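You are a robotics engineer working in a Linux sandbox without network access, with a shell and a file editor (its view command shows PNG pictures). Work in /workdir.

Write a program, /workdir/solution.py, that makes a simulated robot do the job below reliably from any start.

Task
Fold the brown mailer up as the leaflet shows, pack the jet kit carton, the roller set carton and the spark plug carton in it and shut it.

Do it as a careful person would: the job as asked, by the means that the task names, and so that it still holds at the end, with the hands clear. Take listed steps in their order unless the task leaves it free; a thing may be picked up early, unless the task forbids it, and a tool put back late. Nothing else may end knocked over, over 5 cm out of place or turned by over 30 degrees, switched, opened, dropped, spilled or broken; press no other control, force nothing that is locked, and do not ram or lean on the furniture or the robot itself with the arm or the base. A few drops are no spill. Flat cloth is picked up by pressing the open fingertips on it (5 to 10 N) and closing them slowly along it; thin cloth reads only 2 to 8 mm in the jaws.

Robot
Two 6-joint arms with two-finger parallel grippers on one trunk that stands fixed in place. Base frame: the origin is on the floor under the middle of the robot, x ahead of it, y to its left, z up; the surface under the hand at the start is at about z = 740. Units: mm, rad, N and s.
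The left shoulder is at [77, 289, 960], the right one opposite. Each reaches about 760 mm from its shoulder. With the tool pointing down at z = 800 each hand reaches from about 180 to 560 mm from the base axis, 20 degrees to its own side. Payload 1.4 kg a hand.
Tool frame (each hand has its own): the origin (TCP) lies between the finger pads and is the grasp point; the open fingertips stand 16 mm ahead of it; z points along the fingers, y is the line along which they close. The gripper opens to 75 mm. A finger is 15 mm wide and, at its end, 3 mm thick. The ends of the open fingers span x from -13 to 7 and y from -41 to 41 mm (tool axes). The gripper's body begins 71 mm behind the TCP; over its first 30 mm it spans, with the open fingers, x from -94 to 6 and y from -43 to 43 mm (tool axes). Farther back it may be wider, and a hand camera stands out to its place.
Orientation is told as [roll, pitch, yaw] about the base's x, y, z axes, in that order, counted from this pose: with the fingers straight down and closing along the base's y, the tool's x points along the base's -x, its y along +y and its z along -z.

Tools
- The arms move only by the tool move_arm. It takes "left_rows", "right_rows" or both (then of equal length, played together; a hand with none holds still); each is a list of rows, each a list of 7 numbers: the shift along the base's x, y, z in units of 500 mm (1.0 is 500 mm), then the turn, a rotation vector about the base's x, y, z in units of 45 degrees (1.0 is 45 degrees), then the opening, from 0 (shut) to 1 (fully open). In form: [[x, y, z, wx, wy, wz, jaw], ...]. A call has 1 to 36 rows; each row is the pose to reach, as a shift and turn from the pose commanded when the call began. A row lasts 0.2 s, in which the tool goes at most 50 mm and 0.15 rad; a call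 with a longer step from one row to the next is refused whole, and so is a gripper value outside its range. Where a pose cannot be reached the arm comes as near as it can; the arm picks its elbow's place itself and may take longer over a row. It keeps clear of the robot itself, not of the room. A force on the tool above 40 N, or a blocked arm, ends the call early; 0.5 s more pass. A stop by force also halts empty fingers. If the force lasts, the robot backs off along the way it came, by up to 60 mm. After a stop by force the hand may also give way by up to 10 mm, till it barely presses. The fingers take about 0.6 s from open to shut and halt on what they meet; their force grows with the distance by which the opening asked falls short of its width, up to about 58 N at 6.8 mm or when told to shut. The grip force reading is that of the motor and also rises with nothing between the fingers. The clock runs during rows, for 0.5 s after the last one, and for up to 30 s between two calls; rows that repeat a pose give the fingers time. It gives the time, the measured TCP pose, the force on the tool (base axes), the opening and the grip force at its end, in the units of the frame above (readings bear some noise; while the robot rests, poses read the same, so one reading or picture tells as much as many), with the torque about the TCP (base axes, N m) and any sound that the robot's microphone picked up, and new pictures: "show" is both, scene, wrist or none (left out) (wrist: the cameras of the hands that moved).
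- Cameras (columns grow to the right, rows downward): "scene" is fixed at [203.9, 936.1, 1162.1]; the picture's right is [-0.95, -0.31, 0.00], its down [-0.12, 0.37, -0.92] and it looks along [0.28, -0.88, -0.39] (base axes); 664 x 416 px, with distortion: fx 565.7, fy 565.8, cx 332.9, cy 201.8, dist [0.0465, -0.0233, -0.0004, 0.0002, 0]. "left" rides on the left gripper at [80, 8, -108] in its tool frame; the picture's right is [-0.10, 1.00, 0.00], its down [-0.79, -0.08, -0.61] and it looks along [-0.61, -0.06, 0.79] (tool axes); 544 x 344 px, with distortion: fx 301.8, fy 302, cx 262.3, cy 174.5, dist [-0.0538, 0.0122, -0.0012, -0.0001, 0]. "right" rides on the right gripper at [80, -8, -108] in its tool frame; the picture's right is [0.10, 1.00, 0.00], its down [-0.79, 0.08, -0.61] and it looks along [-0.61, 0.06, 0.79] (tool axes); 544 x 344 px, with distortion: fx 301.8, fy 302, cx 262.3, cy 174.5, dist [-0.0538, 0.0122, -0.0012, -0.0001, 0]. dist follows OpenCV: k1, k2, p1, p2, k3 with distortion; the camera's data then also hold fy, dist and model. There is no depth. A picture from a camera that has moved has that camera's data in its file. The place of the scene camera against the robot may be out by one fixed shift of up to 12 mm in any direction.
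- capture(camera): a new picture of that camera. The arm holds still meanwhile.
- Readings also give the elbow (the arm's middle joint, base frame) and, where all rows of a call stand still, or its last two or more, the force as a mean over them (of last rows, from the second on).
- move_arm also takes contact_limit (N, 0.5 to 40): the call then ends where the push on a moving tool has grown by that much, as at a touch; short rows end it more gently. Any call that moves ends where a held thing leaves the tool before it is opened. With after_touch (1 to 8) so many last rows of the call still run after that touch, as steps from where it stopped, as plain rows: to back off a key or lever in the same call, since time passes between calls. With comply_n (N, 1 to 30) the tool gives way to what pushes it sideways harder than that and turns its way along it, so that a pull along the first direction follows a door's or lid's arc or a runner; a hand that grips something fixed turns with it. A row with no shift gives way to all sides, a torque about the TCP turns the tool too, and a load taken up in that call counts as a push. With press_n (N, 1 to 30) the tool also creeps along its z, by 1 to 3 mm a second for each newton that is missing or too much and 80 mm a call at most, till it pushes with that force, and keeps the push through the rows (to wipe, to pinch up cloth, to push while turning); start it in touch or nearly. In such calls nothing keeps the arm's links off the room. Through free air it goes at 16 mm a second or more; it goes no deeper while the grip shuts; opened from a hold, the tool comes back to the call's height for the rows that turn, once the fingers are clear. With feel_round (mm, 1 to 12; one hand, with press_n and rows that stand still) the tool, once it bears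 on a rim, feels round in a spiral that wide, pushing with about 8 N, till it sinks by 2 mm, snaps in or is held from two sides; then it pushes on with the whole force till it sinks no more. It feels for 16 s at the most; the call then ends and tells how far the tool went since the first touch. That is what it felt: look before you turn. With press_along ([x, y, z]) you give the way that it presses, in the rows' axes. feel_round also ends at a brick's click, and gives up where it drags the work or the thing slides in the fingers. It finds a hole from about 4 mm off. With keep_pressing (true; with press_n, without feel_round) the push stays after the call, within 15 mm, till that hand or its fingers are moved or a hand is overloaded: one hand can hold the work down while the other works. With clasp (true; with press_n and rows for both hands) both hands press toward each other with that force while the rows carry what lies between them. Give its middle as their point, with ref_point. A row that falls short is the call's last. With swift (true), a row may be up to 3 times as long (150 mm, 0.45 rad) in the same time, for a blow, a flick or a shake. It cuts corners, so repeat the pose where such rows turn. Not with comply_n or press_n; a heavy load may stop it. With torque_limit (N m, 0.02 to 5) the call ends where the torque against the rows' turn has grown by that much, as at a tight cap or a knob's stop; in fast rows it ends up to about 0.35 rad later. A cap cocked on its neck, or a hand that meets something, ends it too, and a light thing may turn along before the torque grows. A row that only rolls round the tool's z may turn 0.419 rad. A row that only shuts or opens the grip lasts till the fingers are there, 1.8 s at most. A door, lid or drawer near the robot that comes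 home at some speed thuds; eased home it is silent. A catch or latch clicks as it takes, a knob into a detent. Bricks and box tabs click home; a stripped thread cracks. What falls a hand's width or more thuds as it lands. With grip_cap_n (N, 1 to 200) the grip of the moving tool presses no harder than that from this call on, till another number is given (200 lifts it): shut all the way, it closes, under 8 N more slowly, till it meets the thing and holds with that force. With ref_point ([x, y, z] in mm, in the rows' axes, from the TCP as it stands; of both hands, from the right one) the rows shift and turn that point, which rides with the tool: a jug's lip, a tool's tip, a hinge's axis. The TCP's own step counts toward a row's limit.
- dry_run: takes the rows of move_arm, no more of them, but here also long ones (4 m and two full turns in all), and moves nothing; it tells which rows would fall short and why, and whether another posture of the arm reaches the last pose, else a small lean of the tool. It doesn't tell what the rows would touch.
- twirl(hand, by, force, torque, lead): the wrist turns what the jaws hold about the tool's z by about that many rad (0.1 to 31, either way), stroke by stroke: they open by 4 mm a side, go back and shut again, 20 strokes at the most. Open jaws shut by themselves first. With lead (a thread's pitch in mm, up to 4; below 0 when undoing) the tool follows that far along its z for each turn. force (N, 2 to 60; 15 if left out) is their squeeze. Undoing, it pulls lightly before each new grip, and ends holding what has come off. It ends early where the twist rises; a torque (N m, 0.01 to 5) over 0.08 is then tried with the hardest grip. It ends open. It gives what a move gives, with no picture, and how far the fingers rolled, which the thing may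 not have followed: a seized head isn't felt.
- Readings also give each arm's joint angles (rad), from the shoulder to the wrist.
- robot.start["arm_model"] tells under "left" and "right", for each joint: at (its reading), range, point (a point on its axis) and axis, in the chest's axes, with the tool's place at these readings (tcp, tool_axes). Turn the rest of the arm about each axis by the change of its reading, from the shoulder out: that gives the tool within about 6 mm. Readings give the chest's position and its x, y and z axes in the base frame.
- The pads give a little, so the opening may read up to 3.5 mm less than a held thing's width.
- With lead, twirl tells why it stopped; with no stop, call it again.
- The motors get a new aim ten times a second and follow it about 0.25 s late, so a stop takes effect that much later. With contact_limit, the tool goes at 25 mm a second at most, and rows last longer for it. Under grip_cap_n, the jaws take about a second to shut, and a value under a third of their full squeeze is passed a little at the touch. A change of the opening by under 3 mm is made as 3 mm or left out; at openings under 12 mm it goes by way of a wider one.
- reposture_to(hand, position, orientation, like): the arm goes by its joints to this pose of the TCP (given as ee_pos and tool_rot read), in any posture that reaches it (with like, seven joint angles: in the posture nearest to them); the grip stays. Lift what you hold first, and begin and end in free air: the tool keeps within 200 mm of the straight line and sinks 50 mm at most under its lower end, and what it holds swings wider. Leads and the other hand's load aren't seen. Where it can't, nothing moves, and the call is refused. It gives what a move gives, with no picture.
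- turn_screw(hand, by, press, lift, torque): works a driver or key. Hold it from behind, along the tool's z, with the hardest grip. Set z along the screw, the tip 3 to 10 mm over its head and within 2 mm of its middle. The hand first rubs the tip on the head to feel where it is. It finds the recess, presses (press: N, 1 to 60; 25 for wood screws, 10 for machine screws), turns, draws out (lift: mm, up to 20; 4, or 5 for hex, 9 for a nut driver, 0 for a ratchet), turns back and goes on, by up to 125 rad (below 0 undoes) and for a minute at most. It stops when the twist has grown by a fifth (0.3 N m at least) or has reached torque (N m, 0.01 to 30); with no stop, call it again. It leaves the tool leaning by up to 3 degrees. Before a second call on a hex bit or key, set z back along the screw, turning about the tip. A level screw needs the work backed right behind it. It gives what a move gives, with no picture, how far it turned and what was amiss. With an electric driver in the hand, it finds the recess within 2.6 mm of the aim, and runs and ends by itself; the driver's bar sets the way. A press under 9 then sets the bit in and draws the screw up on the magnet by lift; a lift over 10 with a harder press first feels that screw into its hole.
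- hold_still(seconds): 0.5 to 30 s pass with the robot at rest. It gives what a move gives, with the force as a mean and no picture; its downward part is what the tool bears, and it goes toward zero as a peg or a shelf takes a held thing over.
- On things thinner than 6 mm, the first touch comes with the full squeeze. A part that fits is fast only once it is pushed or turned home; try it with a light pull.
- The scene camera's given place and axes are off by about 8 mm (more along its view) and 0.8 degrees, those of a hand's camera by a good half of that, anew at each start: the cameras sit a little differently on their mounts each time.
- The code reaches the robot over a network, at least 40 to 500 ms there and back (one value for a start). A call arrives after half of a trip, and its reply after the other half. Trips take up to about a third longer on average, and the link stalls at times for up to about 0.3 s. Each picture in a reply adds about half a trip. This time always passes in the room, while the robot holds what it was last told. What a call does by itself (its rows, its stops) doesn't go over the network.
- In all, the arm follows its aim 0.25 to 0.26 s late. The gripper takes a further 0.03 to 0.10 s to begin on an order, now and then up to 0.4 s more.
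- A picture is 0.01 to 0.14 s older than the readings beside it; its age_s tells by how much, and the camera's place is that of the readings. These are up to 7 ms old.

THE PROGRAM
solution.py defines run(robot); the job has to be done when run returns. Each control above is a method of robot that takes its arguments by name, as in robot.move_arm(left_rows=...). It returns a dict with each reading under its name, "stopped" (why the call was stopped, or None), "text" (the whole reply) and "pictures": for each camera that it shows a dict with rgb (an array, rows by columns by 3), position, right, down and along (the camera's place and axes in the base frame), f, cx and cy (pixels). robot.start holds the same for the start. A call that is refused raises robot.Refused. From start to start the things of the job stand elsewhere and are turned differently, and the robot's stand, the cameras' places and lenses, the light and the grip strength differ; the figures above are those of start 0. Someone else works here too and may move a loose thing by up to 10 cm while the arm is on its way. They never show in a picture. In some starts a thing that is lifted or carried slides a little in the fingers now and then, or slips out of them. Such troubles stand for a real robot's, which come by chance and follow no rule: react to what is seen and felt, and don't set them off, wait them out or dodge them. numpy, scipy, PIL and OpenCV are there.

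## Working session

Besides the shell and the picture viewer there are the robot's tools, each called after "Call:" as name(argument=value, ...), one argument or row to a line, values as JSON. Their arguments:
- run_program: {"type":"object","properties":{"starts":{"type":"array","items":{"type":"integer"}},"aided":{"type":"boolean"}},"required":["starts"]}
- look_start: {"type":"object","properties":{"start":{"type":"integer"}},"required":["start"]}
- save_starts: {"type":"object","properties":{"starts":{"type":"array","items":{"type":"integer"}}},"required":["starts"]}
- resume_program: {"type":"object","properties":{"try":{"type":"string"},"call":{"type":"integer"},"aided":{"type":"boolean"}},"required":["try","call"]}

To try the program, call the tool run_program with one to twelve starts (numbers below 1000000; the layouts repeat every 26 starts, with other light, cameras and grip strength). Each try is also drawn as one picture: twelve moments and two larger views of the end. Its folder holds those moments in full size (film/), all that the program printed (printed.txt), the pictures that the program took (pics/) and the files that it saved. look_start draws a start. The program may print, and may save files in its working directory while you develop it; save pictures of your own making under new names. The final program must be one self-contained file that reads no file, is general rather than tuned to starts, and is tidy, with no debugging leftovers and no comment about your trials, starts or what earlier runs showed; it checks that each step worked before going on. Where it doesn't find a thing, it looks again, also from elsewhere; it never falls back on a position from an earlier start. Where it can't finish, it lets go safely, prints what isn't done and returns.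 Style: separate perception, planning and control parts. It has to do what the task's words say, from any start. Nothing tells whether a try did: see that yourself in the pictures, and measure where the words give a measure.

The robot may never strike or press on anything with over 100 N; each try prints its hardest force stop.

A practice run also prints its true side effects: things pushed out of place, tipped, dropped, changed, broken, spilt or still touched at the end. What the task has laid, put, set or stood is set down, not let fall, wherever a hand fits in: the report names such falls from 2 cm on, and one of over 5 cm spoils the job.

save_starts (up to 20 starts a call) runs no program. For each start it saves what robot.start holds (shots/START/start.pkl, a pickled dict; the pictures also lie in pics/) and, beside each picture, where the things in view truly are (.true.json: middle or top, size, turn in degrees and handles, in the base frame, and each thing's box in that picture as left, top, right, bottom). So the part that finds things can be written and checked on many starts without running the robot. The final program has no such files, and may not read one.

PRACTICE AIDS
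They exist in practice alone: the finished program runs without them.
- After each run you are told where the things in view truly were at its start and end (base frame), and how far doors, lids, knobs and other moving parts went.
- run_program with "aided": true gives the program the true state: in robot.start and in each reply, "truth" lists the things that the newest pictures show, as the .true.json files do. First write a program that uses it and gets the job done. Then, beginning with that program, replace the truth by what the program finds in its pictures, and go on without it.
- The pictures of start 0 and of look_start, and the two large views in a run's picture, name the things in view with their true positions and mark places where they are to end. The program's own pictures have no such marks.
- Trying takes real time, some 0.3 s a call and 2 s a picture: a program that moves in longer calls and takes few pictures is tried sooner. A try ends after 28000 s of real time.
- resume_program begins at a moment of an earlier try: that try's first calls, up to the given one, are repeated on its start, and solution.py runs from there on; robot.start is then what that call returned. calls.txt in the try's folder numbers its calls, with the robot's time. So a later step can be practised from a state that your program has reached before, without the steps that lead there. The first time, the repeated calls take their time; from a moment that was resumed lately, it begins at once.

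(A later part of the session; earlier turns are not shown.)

```bash
cd /workdir && cat src/85_pack.py src/90_job.py
```

```text
class Packer(Skill):
    """Moves cartons about the table and into the box."""

    GRIP_FORCE = 10
    PITCHES = (30, 35, 25)  # at these a hand fits between the front wall and the raised lid

    def in_box(self, carton):
        u, v, _ = np.abs(unplace(self.world.mailer.pose, place(carton.pose, UP)))
        return u < 61 and v < 100

    def pick_up(self, name, grip):
        """Takes a carton after a last close look at it."""
        scout, motion, carton, hand = self.scout, self.motion, self.world.cartons[name], grip.hand
        way = Way(*grip.on(carton), FULL_GAP, 0 * UP)
        motion.swing({OTHER[hand]: parked(motion.arms[OTHER[hand]])})
        motion.hands[hand].use(FINGERTIP)
        motion.reach({hand: way.backed(30).shifted(0, 0, 70)})
        motion.move({hand: [way.backed(10).shifted(0, 0, 40)]})
        seen = find_carton([scout.capture(hand)], scout.colours, name, carton.floor)
        if seen:
            seen.pose[2] = carton.pose[2] + wrap(seen.pose[2] - carton.pose[2], 180)
        if not seen or np.abs(seen.pose - carton.pose).max() > 20:
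            motion.move({hand: [way.backed(30).shifted(0, 0, 80)]})
            self.world.cartons[name] = seen or scout.search_carton(name)
            raise Trouble(f"the {name} carton has moved")
        self.world.cartons[name] = seen
        way = Way(*grip.on(seen), min(seen.size[1] + 22, FULL_GAP), 0 * UP)
        motion.move({hand: [way.shifted(0, 0, 28), way]}, step=14)
        motion.move({hand: [way.opened(0)] * 4}, grip_cap_n=self.GRIP_FORCE)
        print("grip", name, grip, motion.opening(hand))
        if abs(motion.opening(hand) - seen.size[1]) > 6:
            raise Trouble(f"the hand missed the {name} carton")

    @contextmanager
    def carrying(self, name, hand):
        """Lifts a gripped carton, watches for its slipping out, and notes where the hand last had it."""
        motion = self.motion
        motion.carrying = True
        try:
            motion.move({hand: [motion.hands[hand].goal.shifted(0, 0, 30)]}, step=15)
            yield
        finally:
            motion.carrying = False
            at, axes = motion.where(hand)[:2]
            pose = np.r_[at[:2], np.degrees(np.arctan2(-axes[0, 1], axes[1, 1]))]
            self.world.cartons[name] = self.world.cartons[name]._replace(pose=pose)

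    def set_aside(self, name, keep_clear):
        """Moves a carton to a free, handy place."""
        scout, motion, carton = self.scout, self.motion, self.world.cartons[name]
        _, grip = easiest_grip(motion.arms, self.world, carton, (30, 15, 45, 0, 55, -15), off_centre=True)
        others = [other.footprint() for other in self.world.cartons.values() if other is not carton]
        spot = free_spot(motion.arms, self.world, carton, keep_clear + others, grip)
        if spot is None:
            raise Trouble(f"there is no free place for the {name} carton")
        hand, down = grip.hand, Way(*grip.on(spot), 0, 0 * UP)
        self.pick_up(name, grip)
        with self.carrying(name, hand):
            motion.reach({hand: down.shifted(0, 0, 36)})
            motion.move({hand: [down, down.pushing(0, 0, -2)]}, step=8)
        free = down.opened(min(spot.size[1] + 20, FULL_GAP))
        motion.move({hand: [free] * 3 + [free.shifted(0, 0, 30), free.backed(10).shifted(0, 0, 45)]}, grip_cap_n=200)
        self.world.cartons[name] = find_carton([scout.capture(hand)], scout.colours, name) or scout.search_carton(name)

    def pack(self, name):
        """Sets a carton down in the box and nudges it to its side."""
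        cost, grip = easiest_grip(self.motion.arms, self.world, self.world.cartons[name], self.PITCHES)
        if cost > 2.5:
            self.set_aside(name, [footprint(self.world.mailer.pose)])
            _, grip = easiest_grip(self.motion.arms, self.world, self.world.cartons[name], self.PITCHES)
        self.pick_up(name, grip)
        hand = grip.hand
        stance = self.stance(hand)
        width = self.world.cartons[name].size[1]
        slot = -SIGN[hand] * CARTONS[name].slot
        down = Way(vec(3, 36 * slot, CARD + 5), hand_axes(0, -grip.pitch), 0)
        with self.carrying(name, hand):
            stance.reach(down._replace(at=vec(-15, -190, 45)))
            stance.move([down._replace(at=vec(-15, -175, 100)), down.shifted(-8, 0, 92), down.shifted(0, 0, 70)])
            stance.move([down, down.pushing(0, 0, -2)], step=10)
        free = down.opened(width + 8)
        stance.move([free] * 3, grip_cap_n=200)
        if slot:
            free = Way(down.at + vec(0, 19 * slot, 7), rot_x(12 * slot) @ down.axes, free.gap)
            stance.move([free.pushing(0, 0.5 * slot, 0), free.shifted(0, -4 * slot, 0)], step=4)
            free = free.shifted(0, -4 * slot, 0)
        stance.move([free.shifted(0, -5 * slot, 25), free.shifted(-15, -15 * slot, 110)], step=20)


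def toward_lid(angle):
    """The direction of a panel that hangs on the upright back wall, folded by angle in all."""
    return vec(-sind(angle), 0, cosd(angle))


class LidCloser(Skill):
    """Creases the lid's tuck and wings and shuts the lid."""

    LID = 119.5

    def hinge(self, v):
        """A point on the lid's hinge."""
        return on_flap((61.5, v), -FRONT, 73.2, self.angle["back wall"])[0]

    def lid_lean(self):
        return self.angle["lid"] + self.angle["back wall"] - 90

    @staticmethod
    def on_front_wall(gap, height=50):
        return Way(vec(-61.5 - 0.035 * height, 62 + 0.4 * (height - 50), height), hand_axes(-90, 0, 22), gap)

    def grip_front_wall(self, stance):
        stance.reach(hold=self.on_front_wall(38, 125))
        stance.move(hold=[self.on_front_wall(38)], step=20)
        stance.move(hold=[self.on_front_wall(0)] * 4 + [self.on_front_wall(0).pushing(0, 0, -14)])

    def release_front_wall(self, stance):
        stance.move(hold=[self.on_front_wall(0)] + [self.on_front_wall(38)] * 4 + [self.on_front_wall(38, 125)], step=20)
        stance.move(hold=[self.on_front_wall(38, 150).shifted(-10, 90, 0)])

    def centre_box(self):
        """Slides the box by its front wall to where both hands reach it well."""
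        start = self.world.mailer.pose
        end = box_pose(self.world.table, start)
        if (np.abs(end - start) < vec(12, 25, 5)).all():
            return
        stance = self.stance("right")
        self.grip_front_wall(stance)
        stance.move(hold=[self.on_front_wall(0)])
        self.motion.move({"left": [Stance(self.motion, pose, "right").to_base(self.on_front_wall(0))
                                   for pose in np.linspace(start, end, 6)]}, step=8)
        self.world.mailer.pose = end
        self.release_front_wall(self.stance("right"))
        self.scout.look()

    @contextmanager
    def held_down(self, stance):
        """Holds the box down by the outer edge of its side wall, out of the lid's way."""
        spot = Way(vec(-10, 103, 74), hand_axes(0, -15, 28), 8)
        stance.reach(hold=spot.shifted(-20, 40, 55))
        stance.move(hold=[spot.shifted(0, 0, 25), spot.shifted(0, 0, 7)], step=10)
        spot = spot.shifted(0, (spot.at - stance.tip(stance.holder))[1], 0)
        stance.move(hold=[spot, spot.pushing(0, -1, -15)], step=4)
        self.check_hold(stance)
        yield
        self.unpress(stance, spot)

    def check_hold(self, stance):
        if np.linalg.norm(self.motion.lag(stance.holder)) > 11:
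            raise Trouble("the holding hand has lost the box")

    def crease_tuck(self, top):
        """Grips the tuck and turns it about its crease, leaning the lid back as it goes."""
        stance = self.stance("right")
        start = vec(self.lid_lean(), self.angle["tuck"])

        def on_tuck(lid, tuck, gap=0, force=0.0):
            at = self.hinge(-52) + self.LID * toward_lid(lid) + 30 * toward_lid(lid + tuck)
            return Way(at, rot_y(-lid - tuck) @ hand_axes(90, 0, -45), gap, -force * toward_lid(lid + 90))

        self.grip_front_wall(stance)
        stance.reach(on_tuck(*start, 45).backed(95))
        stance.move([on_tuck(*start, 45)], step=25)
        stance.move([on_tuck(*start)] * 3)
        stance.move([on_tuck(*state, 0, 2.8) for state in np.linspace(start, (-30, top), 24)])
        self.motion.pause(6)
        stance.move([on_tuck(*state) for state in np.linspace((-30, top), (-12, 70), 8)])
        free = on_tuck(-12, 70, 38)
        stance.move([free] * 4 + [free.backed(100)])
        self.release_front_wall(stance)

    def crease_wing(self, side, top):
        """Swings a wing round the lid's edge with one finger and pinches it against the lid."""
        stance, z = self.stance(side), 124
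        hinge = self.hinge(0)
        u = hinge[0] - (z - hinge[2]) * np.tan(np.radians(self.lid_lean()))
        axes = hand_axes(-90, 0, -42)

        def behind(angle):
            along, opening = vec(-sind(angle), -cosd(angle), 0), vec(cosd(angle), -sind(angle), 0)
            turned = rot_z(np.interp(angle, [0, 60], [15, 0])) @ axes
            at = (vec(u - np.interp(angle, [0, 15, 45, 70, 110], [0, 7, 8, 5, 0]), -92.3, z)
                  + np.interp(angle, [45, 90, 135], [46, 43, 38]) * along + np.interp(angle, [45, 90], [6, 2]) * opening)
            gap = np.interp(angle, [0, 90, 135], [20, 65, 40])
            return Way(at + turned[:, 1] * gap / 2, turned, gap,
                       -opening * np.interp(angle, [40, 100, 135], [3.5, 2.5, 1]))

        def astride(gap):
            return Way(vec(u + CARD / 2 - min(gap, 30) / 2, -55, z), axes, gap)

        self.grip_front_wall(stance)
        ready = behind(0).relaxed().shifted(18, 0, 0)
        stance.reach(ready._replace(at=vec(-10, -200, 140)))
        stance.move([ready.shifted(0, -50, 0), ready])
        for first in (0, 45, 90):
            stance.move([behind(angle) for angle in np.linspace(first, first + 45, 7)], step=8)
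        stance.move([astride(gap) for gap in np.linspace(36, 4.6 + 0.6 * (180 - top), 7)])
        self.motion.pause(6)
        free = astride(FULL_GAP)
        stance.move([astride(gap) for gap in (20, 30, 45, 60)] + [free] * 2)
        stance.move([free.shifted(0, -75, 10), free.shifted(-50, -140, 60)], step=20)
        self.release_front_wall(stance)

    def crease_lid(self, top):
        """Bends the lid forward with the fingertips from behind."""
        stance, hinge = self.stance("right"), self.hinge(-25)

        def behind(angle, force=0.0):
            at = hinge + 102 * toward_lid(angle) - np.interp(angle, [-12, 32], [18, 4]) * toward_lid(angle + 90)
            return Way(at, rot_y(-15) @ hand_axes(90, 0, -30), 0, force * toward_lid(angle + 90))

        start = self.lid_lean()
        ready = behind(start).shifted(10, 0, 0)
        with self.held_down(stance):
            stance.reach(ready.shifted(-50, -130, 30))
            stance.move([ready.shifted(0, -90, 0), ready])
            stance.sweep([behind(angle, 2.5) for angle in np.linspace(start, top, 12)], limit=3)
            self.motion.pause(4)
            stance.move([behind(angle) for angle in np.linspace(top, 0.3 * top, 6)], step=12)
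            stance.move([behind(0.3 * top).shifted(0, -30, 40), behind(0.3 * top).shifted(-40, -130, 40)])

    def shut(self):
        """Leads the tuck down behind the front wall with one finger, then presses the lid with the other."""
        stance, hinge = self.stance("right"), self.hinge(-25)

        def on_tuck(lid, tuck):
            axes = rot_y(min(-3, 90 - lid - tuck / 2)) @ hand_axes(90, 0, -30)
            tuck_folding, lid_folding = toward_lid(lid + tuck + 90), toward_lid(lid + 90)
            at = hinge + self.LID * toward_lid(lid) + 40 * toward_lid(lid + tuck) - 2 * tuck_folding
            gap = ((at - hinge) @ lid_folding + CARD / 2) / (axes[:, 1] @ lid_folding)
            gap = np.clip(gap + np.interp(40 * toward_lid(lid + tuck) @ axes[:, 2], [8, 24], [22, 4]), 0, FULL_GAP)
            tuck_force = 4 * np.clip((tuck - 59) / 42, 0, 1)
            lid_force = max(0, 170 - tuck_force * (40 + self.LID * cosd(tuck))) / 85 * (lid > 10)
            return Way(at - axes[:, 1] * gap / 2, axes, gap, tuck_force * tuck_folding + lid_force * lid_folding)

        def on_lid(lid, force):
            axes = rot_y(-12) @ hand_axes(90, 0, -30)
            return Way(hinge + radius * toward_lid(lid) + axes[:, 1] * 32, axes, 64, force * toward_lid(lid + 90))

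        states = [(self.lid_lean(), self.angle["tuck"])]
        states += [state for state in ((12, 85), (30, 100), (48, 112), (62, 112), (72, 106))
                   if state[0] > min(states[0][0] + 5, 60)]
        path = [on_tuck(*state) for a, b in zip(states, states[1:]) for state in np.linspace(a, b, 7)[1:]]
        radius = np.linalg.norm(path[-1].at - path[-1].axes[:, 1] * path[-1].gap / 2 - hinge)
        ready = on_tuck(*states[0]).relaxed().opened(64)
        with self.held_down(stance):
            stance.reach(ready.shifted(-20, -110, 40))
            stance.move([ready.shifted(0, -70, 40), ready.shifted(0, 0, 30)])
            stance.sweep(path, stride=2, tolerance=14)
            self.check_hold(stance)
            stance.sweep([on_lid(lid, 2.5) for lid in np.linspace(72, 88, 6)], stride=1, tolerance=16)
            stance.move([on_lid(90, 4)] * 3 + [on_lid(90, 8)] * 2, step=6)
            self.motion.pause(6)
            stance.move([on_lid(90, 0), on_lid(90, 0).shifted(-20, -40, 110)], step=10)


# ======================================================================================================
# The job
# ======================================================================================================

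class Job:
    """Runs the skills in their order, looks at what each one did, and repeats it where it fell short."""

    SET_PER_DEGREE = 0.6  # the share of a bend that a crease keeps

    def __init__(self, robot):
        self.world = World()
        self.motion = Motion(robot, self.world)
        self.scout = Scout(self.motion)
        self.walls, self.packer, self.lid = (skill(self.motion, self.scout)
                                             for skill in (WallFolder, Packer, LidCloser))

    @property
    def angle(self):
        return self.world.mailer.angle

    def steps(self):
        return [("find the mailer and the cartons", self.scout.survey),
                ("bring the blank within reach", self.position_blank),
                ("fold up the front wall", self.fold_front_wall),
                *[(f"fold in the {side} back ear", partial(self.fold_back_ear, side)) for side in HANDS],
                *[(f"fold in the {side} front ear", partial(self.fold_front_ear, side)) for side in HANDS],
                ("fold up the back wall", self.walls.raise_back_wall),
                *[(f"roll the {side} side wall", partial(self.fold_side_wall, side)) for side in HANDS[::-1]],
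                *[(f"pack the {name} carton", partial(self.pack, name)) for name in CARTONS],
                ("fold the tuck", self.fold_tuck),
                *[(f"fold the {side} wing", partial(self.fold_wing, side)) for side in HANDS],
                ("crease the lid", self.fold_lid),
                ("shut the lid", self.shut_lid)]

    def position_blank(self):
        scout = self.scout
        target = working_pose(self.world.table, self.world.cartons.values())
        area = swept_area(self.world.mailer.pose, target)
        room = self.world.table.distances(area)
        for name in CARTONS:
            if self.world.table.read(room, self.world.cartons[name].footprint()).min() < 12:
                self.packer.set_aside(name, area)
        for _ in range(6):
            if (np.abs(target - self.world.mailer.pose) < vec(7, 25, 4)).all():
                break
            before = self.world.mailer.pose
            self.walls.slide_blank(target)
            scout.look()
            if (np.abs(before - self.world.mailer.pose) < vec(3, 6, 1)).all():
                break
        scout.calibrate(8)

    def crease(self, panel, bend, tops, rests, moved=()):
        """Bends a panel over, farther each time, until it comes to rest in the wanted range."""
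        top, most = tops
        for _ in range(3):
            before = self.angle[panel]
            if before >= rests[0]:
                return
            bend(top)
            self.angle[panel] = np.mean(rests)
            self.scout.look((panel, *moved))
            if self.angle[panel] > rests[0] - 25:
                top = min(most, top + (np.mean(rests) - self.angle[panel]) / self.SET_PER_DEGREE)
        if self.angle[panel] < rests[0] - 12:
            raise Trouble(f"the {panel} does not stay folded")

    def fold_front_wall(self):
        if self.angle["front wall"] < 25:
            self.walls.start_front_wall()
            self.angle.update({"front wall": 50.0, "back wall": 13.0})
            self.world.mailer.tilt = 13.0
            self.scout.look(("tilt", "back wall", "front wall"))
        if self.angle["front wall"] < 25:
            raise Trouble("no finger gets under the front wall")
        self.crease("front wall", self.walls.crease_front_wall, (148, 160), (80, 92),
                    ("left front ear", "right front ear"))

    def fold_back_ear(self, side):
        self.crease(f"{side} back ear", partial(self.walls.crease_back_ear, side), (160, 172), (80, 98))

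    def fold_front_ear(self, side):
        self.crease(f"{side} front ear", partial(self.walls.crease_front_ear, side), (150, 165), (78, 96),
                    ("front wall",))

    def fold_side_wall(self, side):
        walls, panels = self.walls, [f"{side} {part}" for part in ("outer wall", "wall top", "inner wall")]
        if side == "left":
            walls.grip_side_wall("right")
        elif self.motion.opening("left") > 10:
            walls.raise_back_wall()
        if self.angle[panels[0]] < 14:
            walls.start_side_wall(side)
            self.angle[panels[0]] = 23.0
            self.scout.look(panels[:1], hands=(side,))
        if self.angle[panels[0]] < 14:
            raise Trouble(f"no finger gets under the {side} side wall")
        for _ in range(3):
            if walls.roll_side_wall(side, creased=self.angle[panels[1]] + self.angle[panels[2]] > 40):
                break
            self.angle.update(zip(panels, (52.0, 48.0, 65.0)))
            self.scout.look(panels, hands=(side,))
        else:
            raise Trouble(f"the {side} side wall does not lock")
        self.angle.update(zip(panels, (90.0, 82.0, 98.0)))
        walls.let_go(OTHER[side])
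        self.scout.look(("back wall",))

    def pack(self, name):
        if not any(map(self.packer.in_box, self.world.cartons.values())):
            self.lid.centre_box()
        if not self.packer.in_box(self.world.cartons[name]):
            self.packer.pack(name)
        carton = find_packed(self.scout.look(), self.scout.colours, name, self.world.mailer.pose)
        self.world.cartons[name] = carton = carton or self.scout.search_carton(name)
        print("packed", unplace(self.world.mailer.pose, place(carton.pose, UP)), carton)
        if not self.packer.in_box(carton):
            raise Trouble(f"the {name} carton is not in the mailer")

    def fold_tuck(self):
        self.lid.centre_box()
        self.crease("tuck", self.lid.crease_tuck, (116, 130), (48, 70), ("lid",))

    def fold_wing(self, side):
        self.lid.centre_box()
        self.crease(f"{side} wing", partial(self.lid.crease_wing, side), (163, 174), (88, 102), ("lid",))

    def fold_lid(self):
        self.lid.centre_box()
        self.crease("lid", self.lid.crease_lid, (38, 55), (9, 23), ("tuck",))

    def shut_lid(self):
        self.lid.shut()
        self.angle.update(lid=90.0, tuck=90.0)
        self.scout.look(("lid", "tuck"))
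        if self.angle["lid"] + self.angle["back wall"] < 174:
            raise Trouble("the lid does not stay shut")

    def attempt(self, step, tries=6):
        """Runs a step.  After a mishap the hands let go, the mailer is looked for anew and the step starts over."""
        for count in range(1, tries + 1):
            try:
                if count > 1 and self.world.table:
                    self.scout.look(MailerFit.NAMES)
                return step()
            except Trouble as trouble:
                print("RETRY", trouble)
                self.motion.withdraw()
                if count == tries:
                    raise


def run(robot):
    job = Job(robot)
    steps = job.steps()
    for done, (_, step) in enumerate(steps):
        try:
            job.attempt(step)
        except Trouble as trouble:
            print(f"Stopped: {trouble}.  Not done: {'; '.join(name for name, _ in steps[done:])}.")
            return
    job.scout.park()
```

```bash
cd /workdir && cat src/80_walls.py
```

```text
FRONT, RIGHT = vec(-1, 0, 0), vec(0, -1, 0)


def flap_axes(outward, yaw, lean, pitch=0.0):
    """Tool axes with the wrist leaning outward, and by pitch toward the hand's camera."""
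    return rot(np.cross(UP, outward) * np.radians(lean)) @ rot_z(yaw) @ DOWNWARD @ rot_y(-pitch)


def on_flap(pivot, outward, radius, angle, behind=0.0):
    """A point on a flap that hinges on the table, the way along the flap, and the way in which it folds."""
    along, folding = outward * cosd(angle) + UP * sind(angle), UP * cosd(angle) - outward * sind(angle)
    return vec(*pivot, CARD / 2) + radius * along - behind * folding, along, folding


class Skill:
    """What all skills share: the robot's motion, what has been seen, and ways to hold the mailer."""

    def __init__(self, motion, scout):
        self.motion, self.scout, self.world = motion, scout, motion.world

    @property
    def angle(self):
        return self.world.mailer.angle

    def near_side(self):
        return "left" if self.world.mailer.pose[1] > 0 else "right"

    def stance(self, worker):
        return Stance(self.motion, self.world.mailer.pose, worker)

    @staticmethod
    def press(stance, spot, force):
        stance.move(hold=[spot.shifted(0, 0, 25)])
        stance.move(hold=[spot, spot.pushing(0, 0, -force)], step=6)

    @staticmethod
    def unpress(stance, spot):
        stance.move(hold=[spot])
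        stance.move(hold=[spot.shifted(0, 0, 30), spot.shifted(0, 10, 120)])


class WallFolder(Skill):
    """Turns the flat blank into an open box."""

    LEVER_V = -72

    def slide_blank(self, target):
        """Drags the flat blank toward a pose with one fingertip of either hand."""
        motion, start = self.motion, self.world.mailer.pose
        for share in (1, 0.6, 0.3, 0.15):
            end = start + share * (target - start)
            spots = drag_spots(motion.arms, self.world, start, end)
            if spots:
                break
        else:
            raise Trouble("the blank lies out of reach")
        paths = {}
        for name, spot in spots.items():
            motion.hands[name].use(FINGERTIP)
            track = np.array([place(pose, spot) for pose in np.linspace(start, end, 9)])
            paths[name] = [Way(point, easy_axes(motion.arms[name], point), 0, 2.2 * heading - 5 * UP)
                           for point, heading in zip(track, unit(np.gradient(track, axis=0)))]
        firsts = {name: path[0].relaxed() for name, path in paths.items()}
        motion.reach({name: way.shifted(0, 0, 60) for name, way in firsts.items()})
        motion.move({name: [way.shifted(0, 0, 10), way, way.pushing(0, 0, -5)] for name, way in firsts.items()}, 12)
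        motion.sweep(paths)
        lasts = {name: motion.where(name).opened(0) for name in HANDS}
        motion.move({name: [way.pushing(0, 0, -5), way, way.shifted(0, 0, 80)] for name, way in lasts.items()})
        self.world.mailer.pose = end

    def start_front_wall(self):
        """Levers the front of the blank off the table, slips a finger under it and swings the wall up."""
        stance, v = self.stance(self.near_side()), self.LEVER_V
        stance.work_with(FULL_GAP / 2)
        anchor = Way(vec(92, -10, 2), hand_axes(-25, 0, 38), 0)

        def finger(u, z, lean, push=(0, 0, 0)):
            return Way(vec(u, v, z), flap_axes(FRONT, 90, lean), FULL_GAP, push)

        def lever(lean, follow, depth, top, push):
            def edge(angle):
                at = on_flap((61.5, v), FRONT, 191, angle + 0.3 * depth, 2.5)[0]
                slope = angle + min(angle / 2, 7)
                return finger(at[0], at[2] - depth, lean + follow * slope, push * vec(cosd(slope), 0, -sind(slope)))

            stance.move([finger(-143, 30, lean), finger(-141, 9, lean)])
            stance.move([finger(-139, -1, lean, (0, 0, -6))], step=8)
            stance.move([finger(-131, -1, lean, (push, 0, -6))] * 2 + [edge(0)] * 3,
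                        [anchor.pushing(3 - push, 0, -20)], step=4)
            stance.move([edge(angle) for angle in range(top + 1)], step=4)
            self.motion.pause(4)
            low = edge(0.3 * top).relaxed()
            stance.move([edge(angle) for angle in np.arange(top, 0.65 * top, -2)]
                        + [low, finger(low.at[0] - 22, low.at[2], lean)], step=8)
            stance.move(hold=[anchor.pushing(0, 0, -20)])

        stance.reach(finger(-150, 60, 4).shifted(0, -30, 0), anchor.shifted(0, 20, 90))
        self.press(stance, anchor, 20)
        if self.angle["back wall"] < 3:
            lever(lean=3.5, follow=-0.4, depth=0, top=23, push=6.0)
        if self.angle["back wall"] < 9:
            lever(lean=15, follow=0.25, depth=7, top=44, push=4.5)
        stance.move([finger(-138, 24, 13), finger(-128, 9, 16), finger(-110, 4, 25),
                     finger(-110, -1, 25, (1, 0, -4))], step=10)
        anchor, before = Way(vec(28, 20, 2), hand_axes(-20, 5, 34), 0), anchor
        stance.move(hold=[before, before.shifted(0, 0, 45), anchor.shifted(0, 0, 45)], step=15)
        self.press(stance, anchor, 22)
        stance.move([self.behind_front_wall(angle, FULL_GAP) for angle in range(25, 91, 5)], step=8)
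        stance.move([finger(-130, 45, 18), finger(-130, 100, 18)], step=15)
        self.unpress(stance, anchor)

    def behind_front_wall(self, angle, gap):
        lean = np.interp(angle, [110, 130], [25, 20])
        axes = flap_axes(FRONT, 90, lean)
        at, along, folding = on_flap((-61.5, self.LEVER_V), FRONT, 72, angle, CARD / 2)
        return Way(at + 17 * (axes[:, 2] if angle < 90 - lean else -along), axes, gap,
                   4 * folding - along * np.interp(angle, [30, 70], [3, 0]))

    def crease_front_wall(self, top):
        """Bends the front wall far enough over for it to spring back upright."""
        stance = self.stance(self.near_side())
        stance.work_with(-3)
        anchor = Way(vec(28, 20, 2), hand_axes(-20, 5, 34), 0)
        ready = Way(vec(-125, self.LEVER_V, 35), flap_axes(FRONT, 90, 12), 0)
        stance.reach(ready.shifted(0, 0, 70), anchor.shifted(0, 10, 100))
        self.press(stance, anchor, 22)
        stance.move([ready], step=20)
        stance.move([self.behind_front_wall(angle, 0) for angle in np.linspace(55, top, 20)], step=8)
        end = self.behind_front_wall(top, 0)
        stance.move([end.pushing(*np.interp(top, [125, 148, 160], [5, 16, 23]) * unit(unit(end.push) - UP))] * 3)
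        self.motion.pause(7)
        back = [self.behind_front_wall(angle, 0).relaxed() for angle in np.linspace(top - 8, 70, 4)]
        stance.move(back + [back[-1].shifted(-10, 0, 60)], step=10)
        self.unpress(stance, anchor)

    def crease_back_ear(self, side, top):
        """Folds a back ear over with one open finger while its wall is still low."""
        stance, u = self.stance(side), 103
        stance.work_with(-FULL_GAP / 2)
        anchor = Way(vec(-15, 35, 2), hand_axes(-30, -5, 32), 0)
        rise = UP * (u - 61.5) * np.tan(np.radians(self.angle["back wall"]))

        def finger(at, lean=30, push=(0, 0, 0)):
            return Way(vec(*at), rot_y(-14) @ flap_axes(RIGHT, 0, lean), FULL_GAP, push)

        def behind(angle):
            lean = np.interp(angle, [0, 60, 90, 150], [30, 40, 40, 20])
            at, along, folding = on_flap((u, -100), RIGHT, 56, angle, CARD / 2)
            way = finger(at + rise * np.interp(angle, [90, 150], [1.2, 0.5]), lean,
                         1.5 * folding - along * np.interp(angle, [20, 60], [3.5, 0]))
            overlap = np.interp(angle, [0, 50], [6, 13])
            return way.backed(-overlap) if angle < 90 - lean else way.shifted(*-overlap * along)

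        stance.reach(finger((u - 30, -190, 100)), anchor.shifted(10, 0, 125))
        stance.move([finger((u, -172, 12))], [anchor.shifted(8, 0, 40)])
        self.press(stance, anchor, 18)
        stance.move([finger((u, -166, 0), push=(0, 0, -4))], step=6)
        stance.move([finger((u, -152, 0), push=(0, 3.5, -3))] * 2, step=4)
        for first, last in ((0, 50), (50, 120), (120, top)):
            stance.move([behind(angle) for angle in np.linspace(first, last, 12)], step=8)
        self.motion.pause(7)
        back = [behind(angle).relaxed() for angle in np.linspace(top, 70, 8)]
        stance.move(back + [finger(back[-1].at + vec(-20, -15, 60))], step=10)
        self.unpress(stance, anchor)

    def crease_front_ear(self, side, top):
        """Swings a front ear round the end of its standing wall, which the other hand grips."""
        stance = self.stance(side)

        def on_wall(tilt, angle, gap=0, radius=50):
            at = on_flap((-61.5, 62 + 0.4 * (radius - 50)), FRONT, radius, angle)[0]
            return Way(REAR + rot_y(tilt) @ (at - REAR), rot_y(tilt + angle - 90) @ hand_axes(-90, 0, 22), gap)

        def behind(angle, distance=4.5):
            along, folding = vec(sind(angle), -cosd(angle), 0), vec(cosd(angle), sind(angle), 0)
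            return Way(vec(-64, -100, 35) + 43 * along - distance * folding,
                       flap_axes(-folding, max(angle - 90, -70), 18), 0, 1.5 * folding)

        tilt, wall = self.world.mailer.tilt, self.angle["front wall"]
        ready = behind(0, 35).relaxed()
        stance.reach(ready.shifted(0, 0, 100), on_wall(tilt, wall, 38, 115))
        stance.move([ready], [on_wall(tilt, wall, 38)], step=20)
        stance.move(hold=[on_wall(tilt, wall)] * 4 + [on_wall(0, 85), on_wall(0, 85).pushing(0, 0, -8)], step=8)
        lifted = [stance.to_base(way) for way in [on_wall(0, 88), on_wall(tilt, 90)] + [on_wall(tilt, 88, 38)] * 3
                  + [on_wall(tilt, 88, 38, 115)]]
        stance.follow_holder()
        stance.sweep([behind(angle) for angle in np.linspace(0, top, 20)], stride=4, limit=4)
        self.motion.pause(7)
        back = [behind(angle).relaxed() for angle in np.linspace(top, 60, 8)]
        stance.move(back, step=10)
        stance.move([back[-1].shifted(0, 0, 100)])
        self.motion.move({stance.holder: lifted}, step=15)

    def turn_back_wall(self):
        """Grips the left back ear and turns the back wall up as far as the wrist allows; keeps the grip."""
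        stance = self.stance("left")
        start = self.angle["back wall"]

        def on_ear(angle, gap=0):
            at = on_flap((61.5, -100), -FRONT, 46, angle, -28)[0]
            return Way(at, hand_axes(0, start - angle - 3), gap)

        ready = on_ear(start, 38)
        stance.reach(Way(ready.at + vec(-25, 0, 75), hand_axes(0, -20), 38))
        stance.move([ready.shifted(0, 0, 40), ready], step=15)
        stance.move([on_ear(start)] * 5)
        if not 0.5 < self.motion.opening("left") < 6:
            print("ear grip", self.motion.opening("left"))
        end = min(start + 63, 90)
        stance.move([on_ear(angle).pushing(0, 0, -8) for angle in np.linspace(start, end, 16)]
                    + [on_ear(end).pushing(0, 0, -12)])
        return end

    def trim_back_wall(self, change, force=12):
        """Turns the gripped back wall on, or back."""
        stance = self.stance("left")
        grip = stance.from_base(self.motion.hands["left"].goal)
        turns = [rot_y(-angle) for angle in np.linspace(0, change, 2 + int(abs(change) / 4))]
        stance.move([Way(REAR + turn @ (grip.at - REAR), turn @ grip.axes, 0, (0, 0, -force)) for turn in turns])

    def let_go(self, name, away=(-10, 0, 90)):
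        stance = self.stance(name)
        grip = stance.from_base(self.motion.hands[name].goal).relaxed()
        stance.move([grip] * 2 + [grip.opened(32)] * 4 + [grip.opened(32).shifted(*away)], step=25)

    def raise_back_wall(self):
        """Leaves the left hand holding the back wall upright."""
        weight = Way(vec(-25, 160, 2), hand_axes(0, 0, 25), 0)
        for _ in range(4):
            stance = self.stance("left")
            stance.reach(hold=weight.shifted(0, 10, 110))
            self.press(stance, weight, 6)
            for _ in range(3):
                self.scout.look(("tilt", "back wall"), hands=("left",))
                end = self.turn_back_wall()
                if end > 86:
                    break
                self.motion.pause(5)
                self.trim_back_wall(-25, force=3)
                self.let_go("left", (-30, 0, 70))
            self.unpress(stance, weight)
            self.angle["back wall"] = end
            for _ in range(3):
                self.scout.look(("back wall",), hands=("right",))
                miss = 87.5 - self.angle["back wall"]
                if abs(miss) < 2.5:
                    return
                if abs(miss) > 12:
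                    break
                self.trim_back_wall(miss)
            self.let_go("left")
            self.scout.look(("tilt", "back wall"))
        raise Trouble("the back wall does not come up")

    def grip_side_wall(self, side):
        stance = self.stance(side)
        grip = Way(vec(-8, -100, 35), flap_axes(RIGHT, 0, 0, 25), 38)
        stance.reach(grip.shifted(-25, -5, 95))
        stance.move([grip], step=20)
        stance.move([grip.opened(0)] * 4 + [grip.opened(0).pushing(0, 0, -6)])

    def start_side_wall(self, side):
        """Rolls the box a little with the holding hand, slips a finger under the side flap and lifts it."""
        stance, u = self.stance(side), -8
        stance.work_with(-FULL_GAP / 2)
        grip, edge = stance.from_base(self.motion.hands[stance.holder].goal), vec(0, 104, 0)

        def rolled(angle, force):
            return Way(edge + rot_x(-angle) @ (grip.at - edge), rot_x(-angle) @ grip.axes, 0, (0, 0, -force))

        def under(angle):
            at, along, folding = on_flap((u, -103.3), RIGHT, 148, angle, CARD / 2)
            way = Way(at, flap_axes(RIGHT, 0, 36, 12), FULL_GAP, folding - along)
            return way.backed(-18)

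        outside = under(0)._replace(at=vec(u, -268, 4)).relaxed()
        stance.reach(outside.shifted(0, 0, 90))
        stance.move([outside], step=25)
        stance.move(hold=[rolled(angle, 6) for angle in (0, 2, 4, 6, 8)])
        stance.move([outside.shifted(0, 32, 0)], step=8)
        stance.move(hold=[rolled(4, 6), rolled(0, 6), rolled(0, 12)], step=8)
        stance.move([under(angle) for angle in range(8, 57, 4)], step=10)
        self.motion.pause(2)
        back = [under(angle).relaxed() for angle in (45, 35, 25)]
        stance.move(back + [back[-1].shifted(0, -35, -5), back[-1].shifted(0, -45, 90)], step=15)

    def roll_side_wall(self, side, creased):
        """Raises the outer wall, leads the inner wall over the ears and tells whether its tabs clicked home."""
        stance, u = self.stance(side), -8

        def rising(angle):
            at, _, folding = on_flap((u, -103.3), RIGHT, np.interp(angle, [0, 50], [138, 128]), angle,
                                     np.interp(angle, [0, 50], [0, 4]))
            return Way(at, flap_axes(RIGHT, 0, np.interp(angle, [10, 35], [42, 50]), 25), 0, folding)

        def over(angle):
            folding = vec(0, cosd(angle), -sind(angle))
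            at = (vec(u, -101.5, 75) + 50 * vec(0, sind(angle), cosd(angle))
                  - folding * np.interp(angle, [0, 90, 135], [5, 2, 0]))
            axes = flap_axes(RIGHT, 0, np.interp(angle, [0, 30, 90, 135], [50, 50, 30, 0]), 25)
            gap = np.interp(angle, [0, 30, 60, 90, 135], [0, 45, 68, 64, 40])
            return Way(at - axes[:, 1] * gap / 2, axes, gap, folding * np.interp(angle, [90, 135], [2, 0]))

        def astride(z, gap, lean=0):
            v = -104.8 + max(gap, 14) / 2 - (75 - z) * sind(lean) * gap / 36
            return Way(vec(u, v, z), flap_axes(RIGHT, 0, -lean, 25), gap)

        def curled(angle):
            way = Way(on_flap((u, -103.3), RIGHT, 55, angle, CARD / 2)[0], flap_axes(RIGHT, 0, 50, 25), FULL_GAP)
            return way.shifted(*way.axes[:, 1] * FULL_GAP / 2)

        if creased:
            path = [curled(angle) for angle in range(35, 91, 5)] + [over(angle) for angle in np.linspace(90, 135, 7)]
        else:
            path = [rising(angle) for angle in range(10, 91, 5)] + [over(angle) for angle in np.linspace(0, 135, 19)]
        ready = path[0].relaxed().shifted(0, -50 if creased else -12, 0)
        stance.reach(ready.shifted(0, 0, 110))
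        stance.move([ready], step=25)
        stance.move(path, step=12)
        stance.move([astride(30, 36), astride(10, 36, 5)], step=6)
        self.motion.sounds = ""
        for gap in (28, 20, 14):
            stance.move([astride(12, gap + 4, 5), astride(12, gap, 5)])
        for squeeze, lean in ((12, 4), (12, 7), (25, 1), (25, 4)):
            # The tabs ride on the base until they are over their slots; a light, sliding grip draws them in.
            if "click" not in self.motion.sounds:
                stance.move([astride(16, 0, lean)] * 6, grip_cap_n=squeeze)
                stance.move([astride(16, 0, lean)] * 2 + [astride(9, 0, lean).pushing(0, -1.5, -12)] * 2, grip_cap_n=5)
                stance.move([astride(9, 14, lean).pushing(0, -1.5, -3)] * 3)
        free = astride(14, 0).shifted(0, -2, 0).opened(30)
        stance.move([free] * 3 + [free.shifted(-22, 0, 110)], grip_cap_n=200)
        return "click" in self.motion.sounds
```

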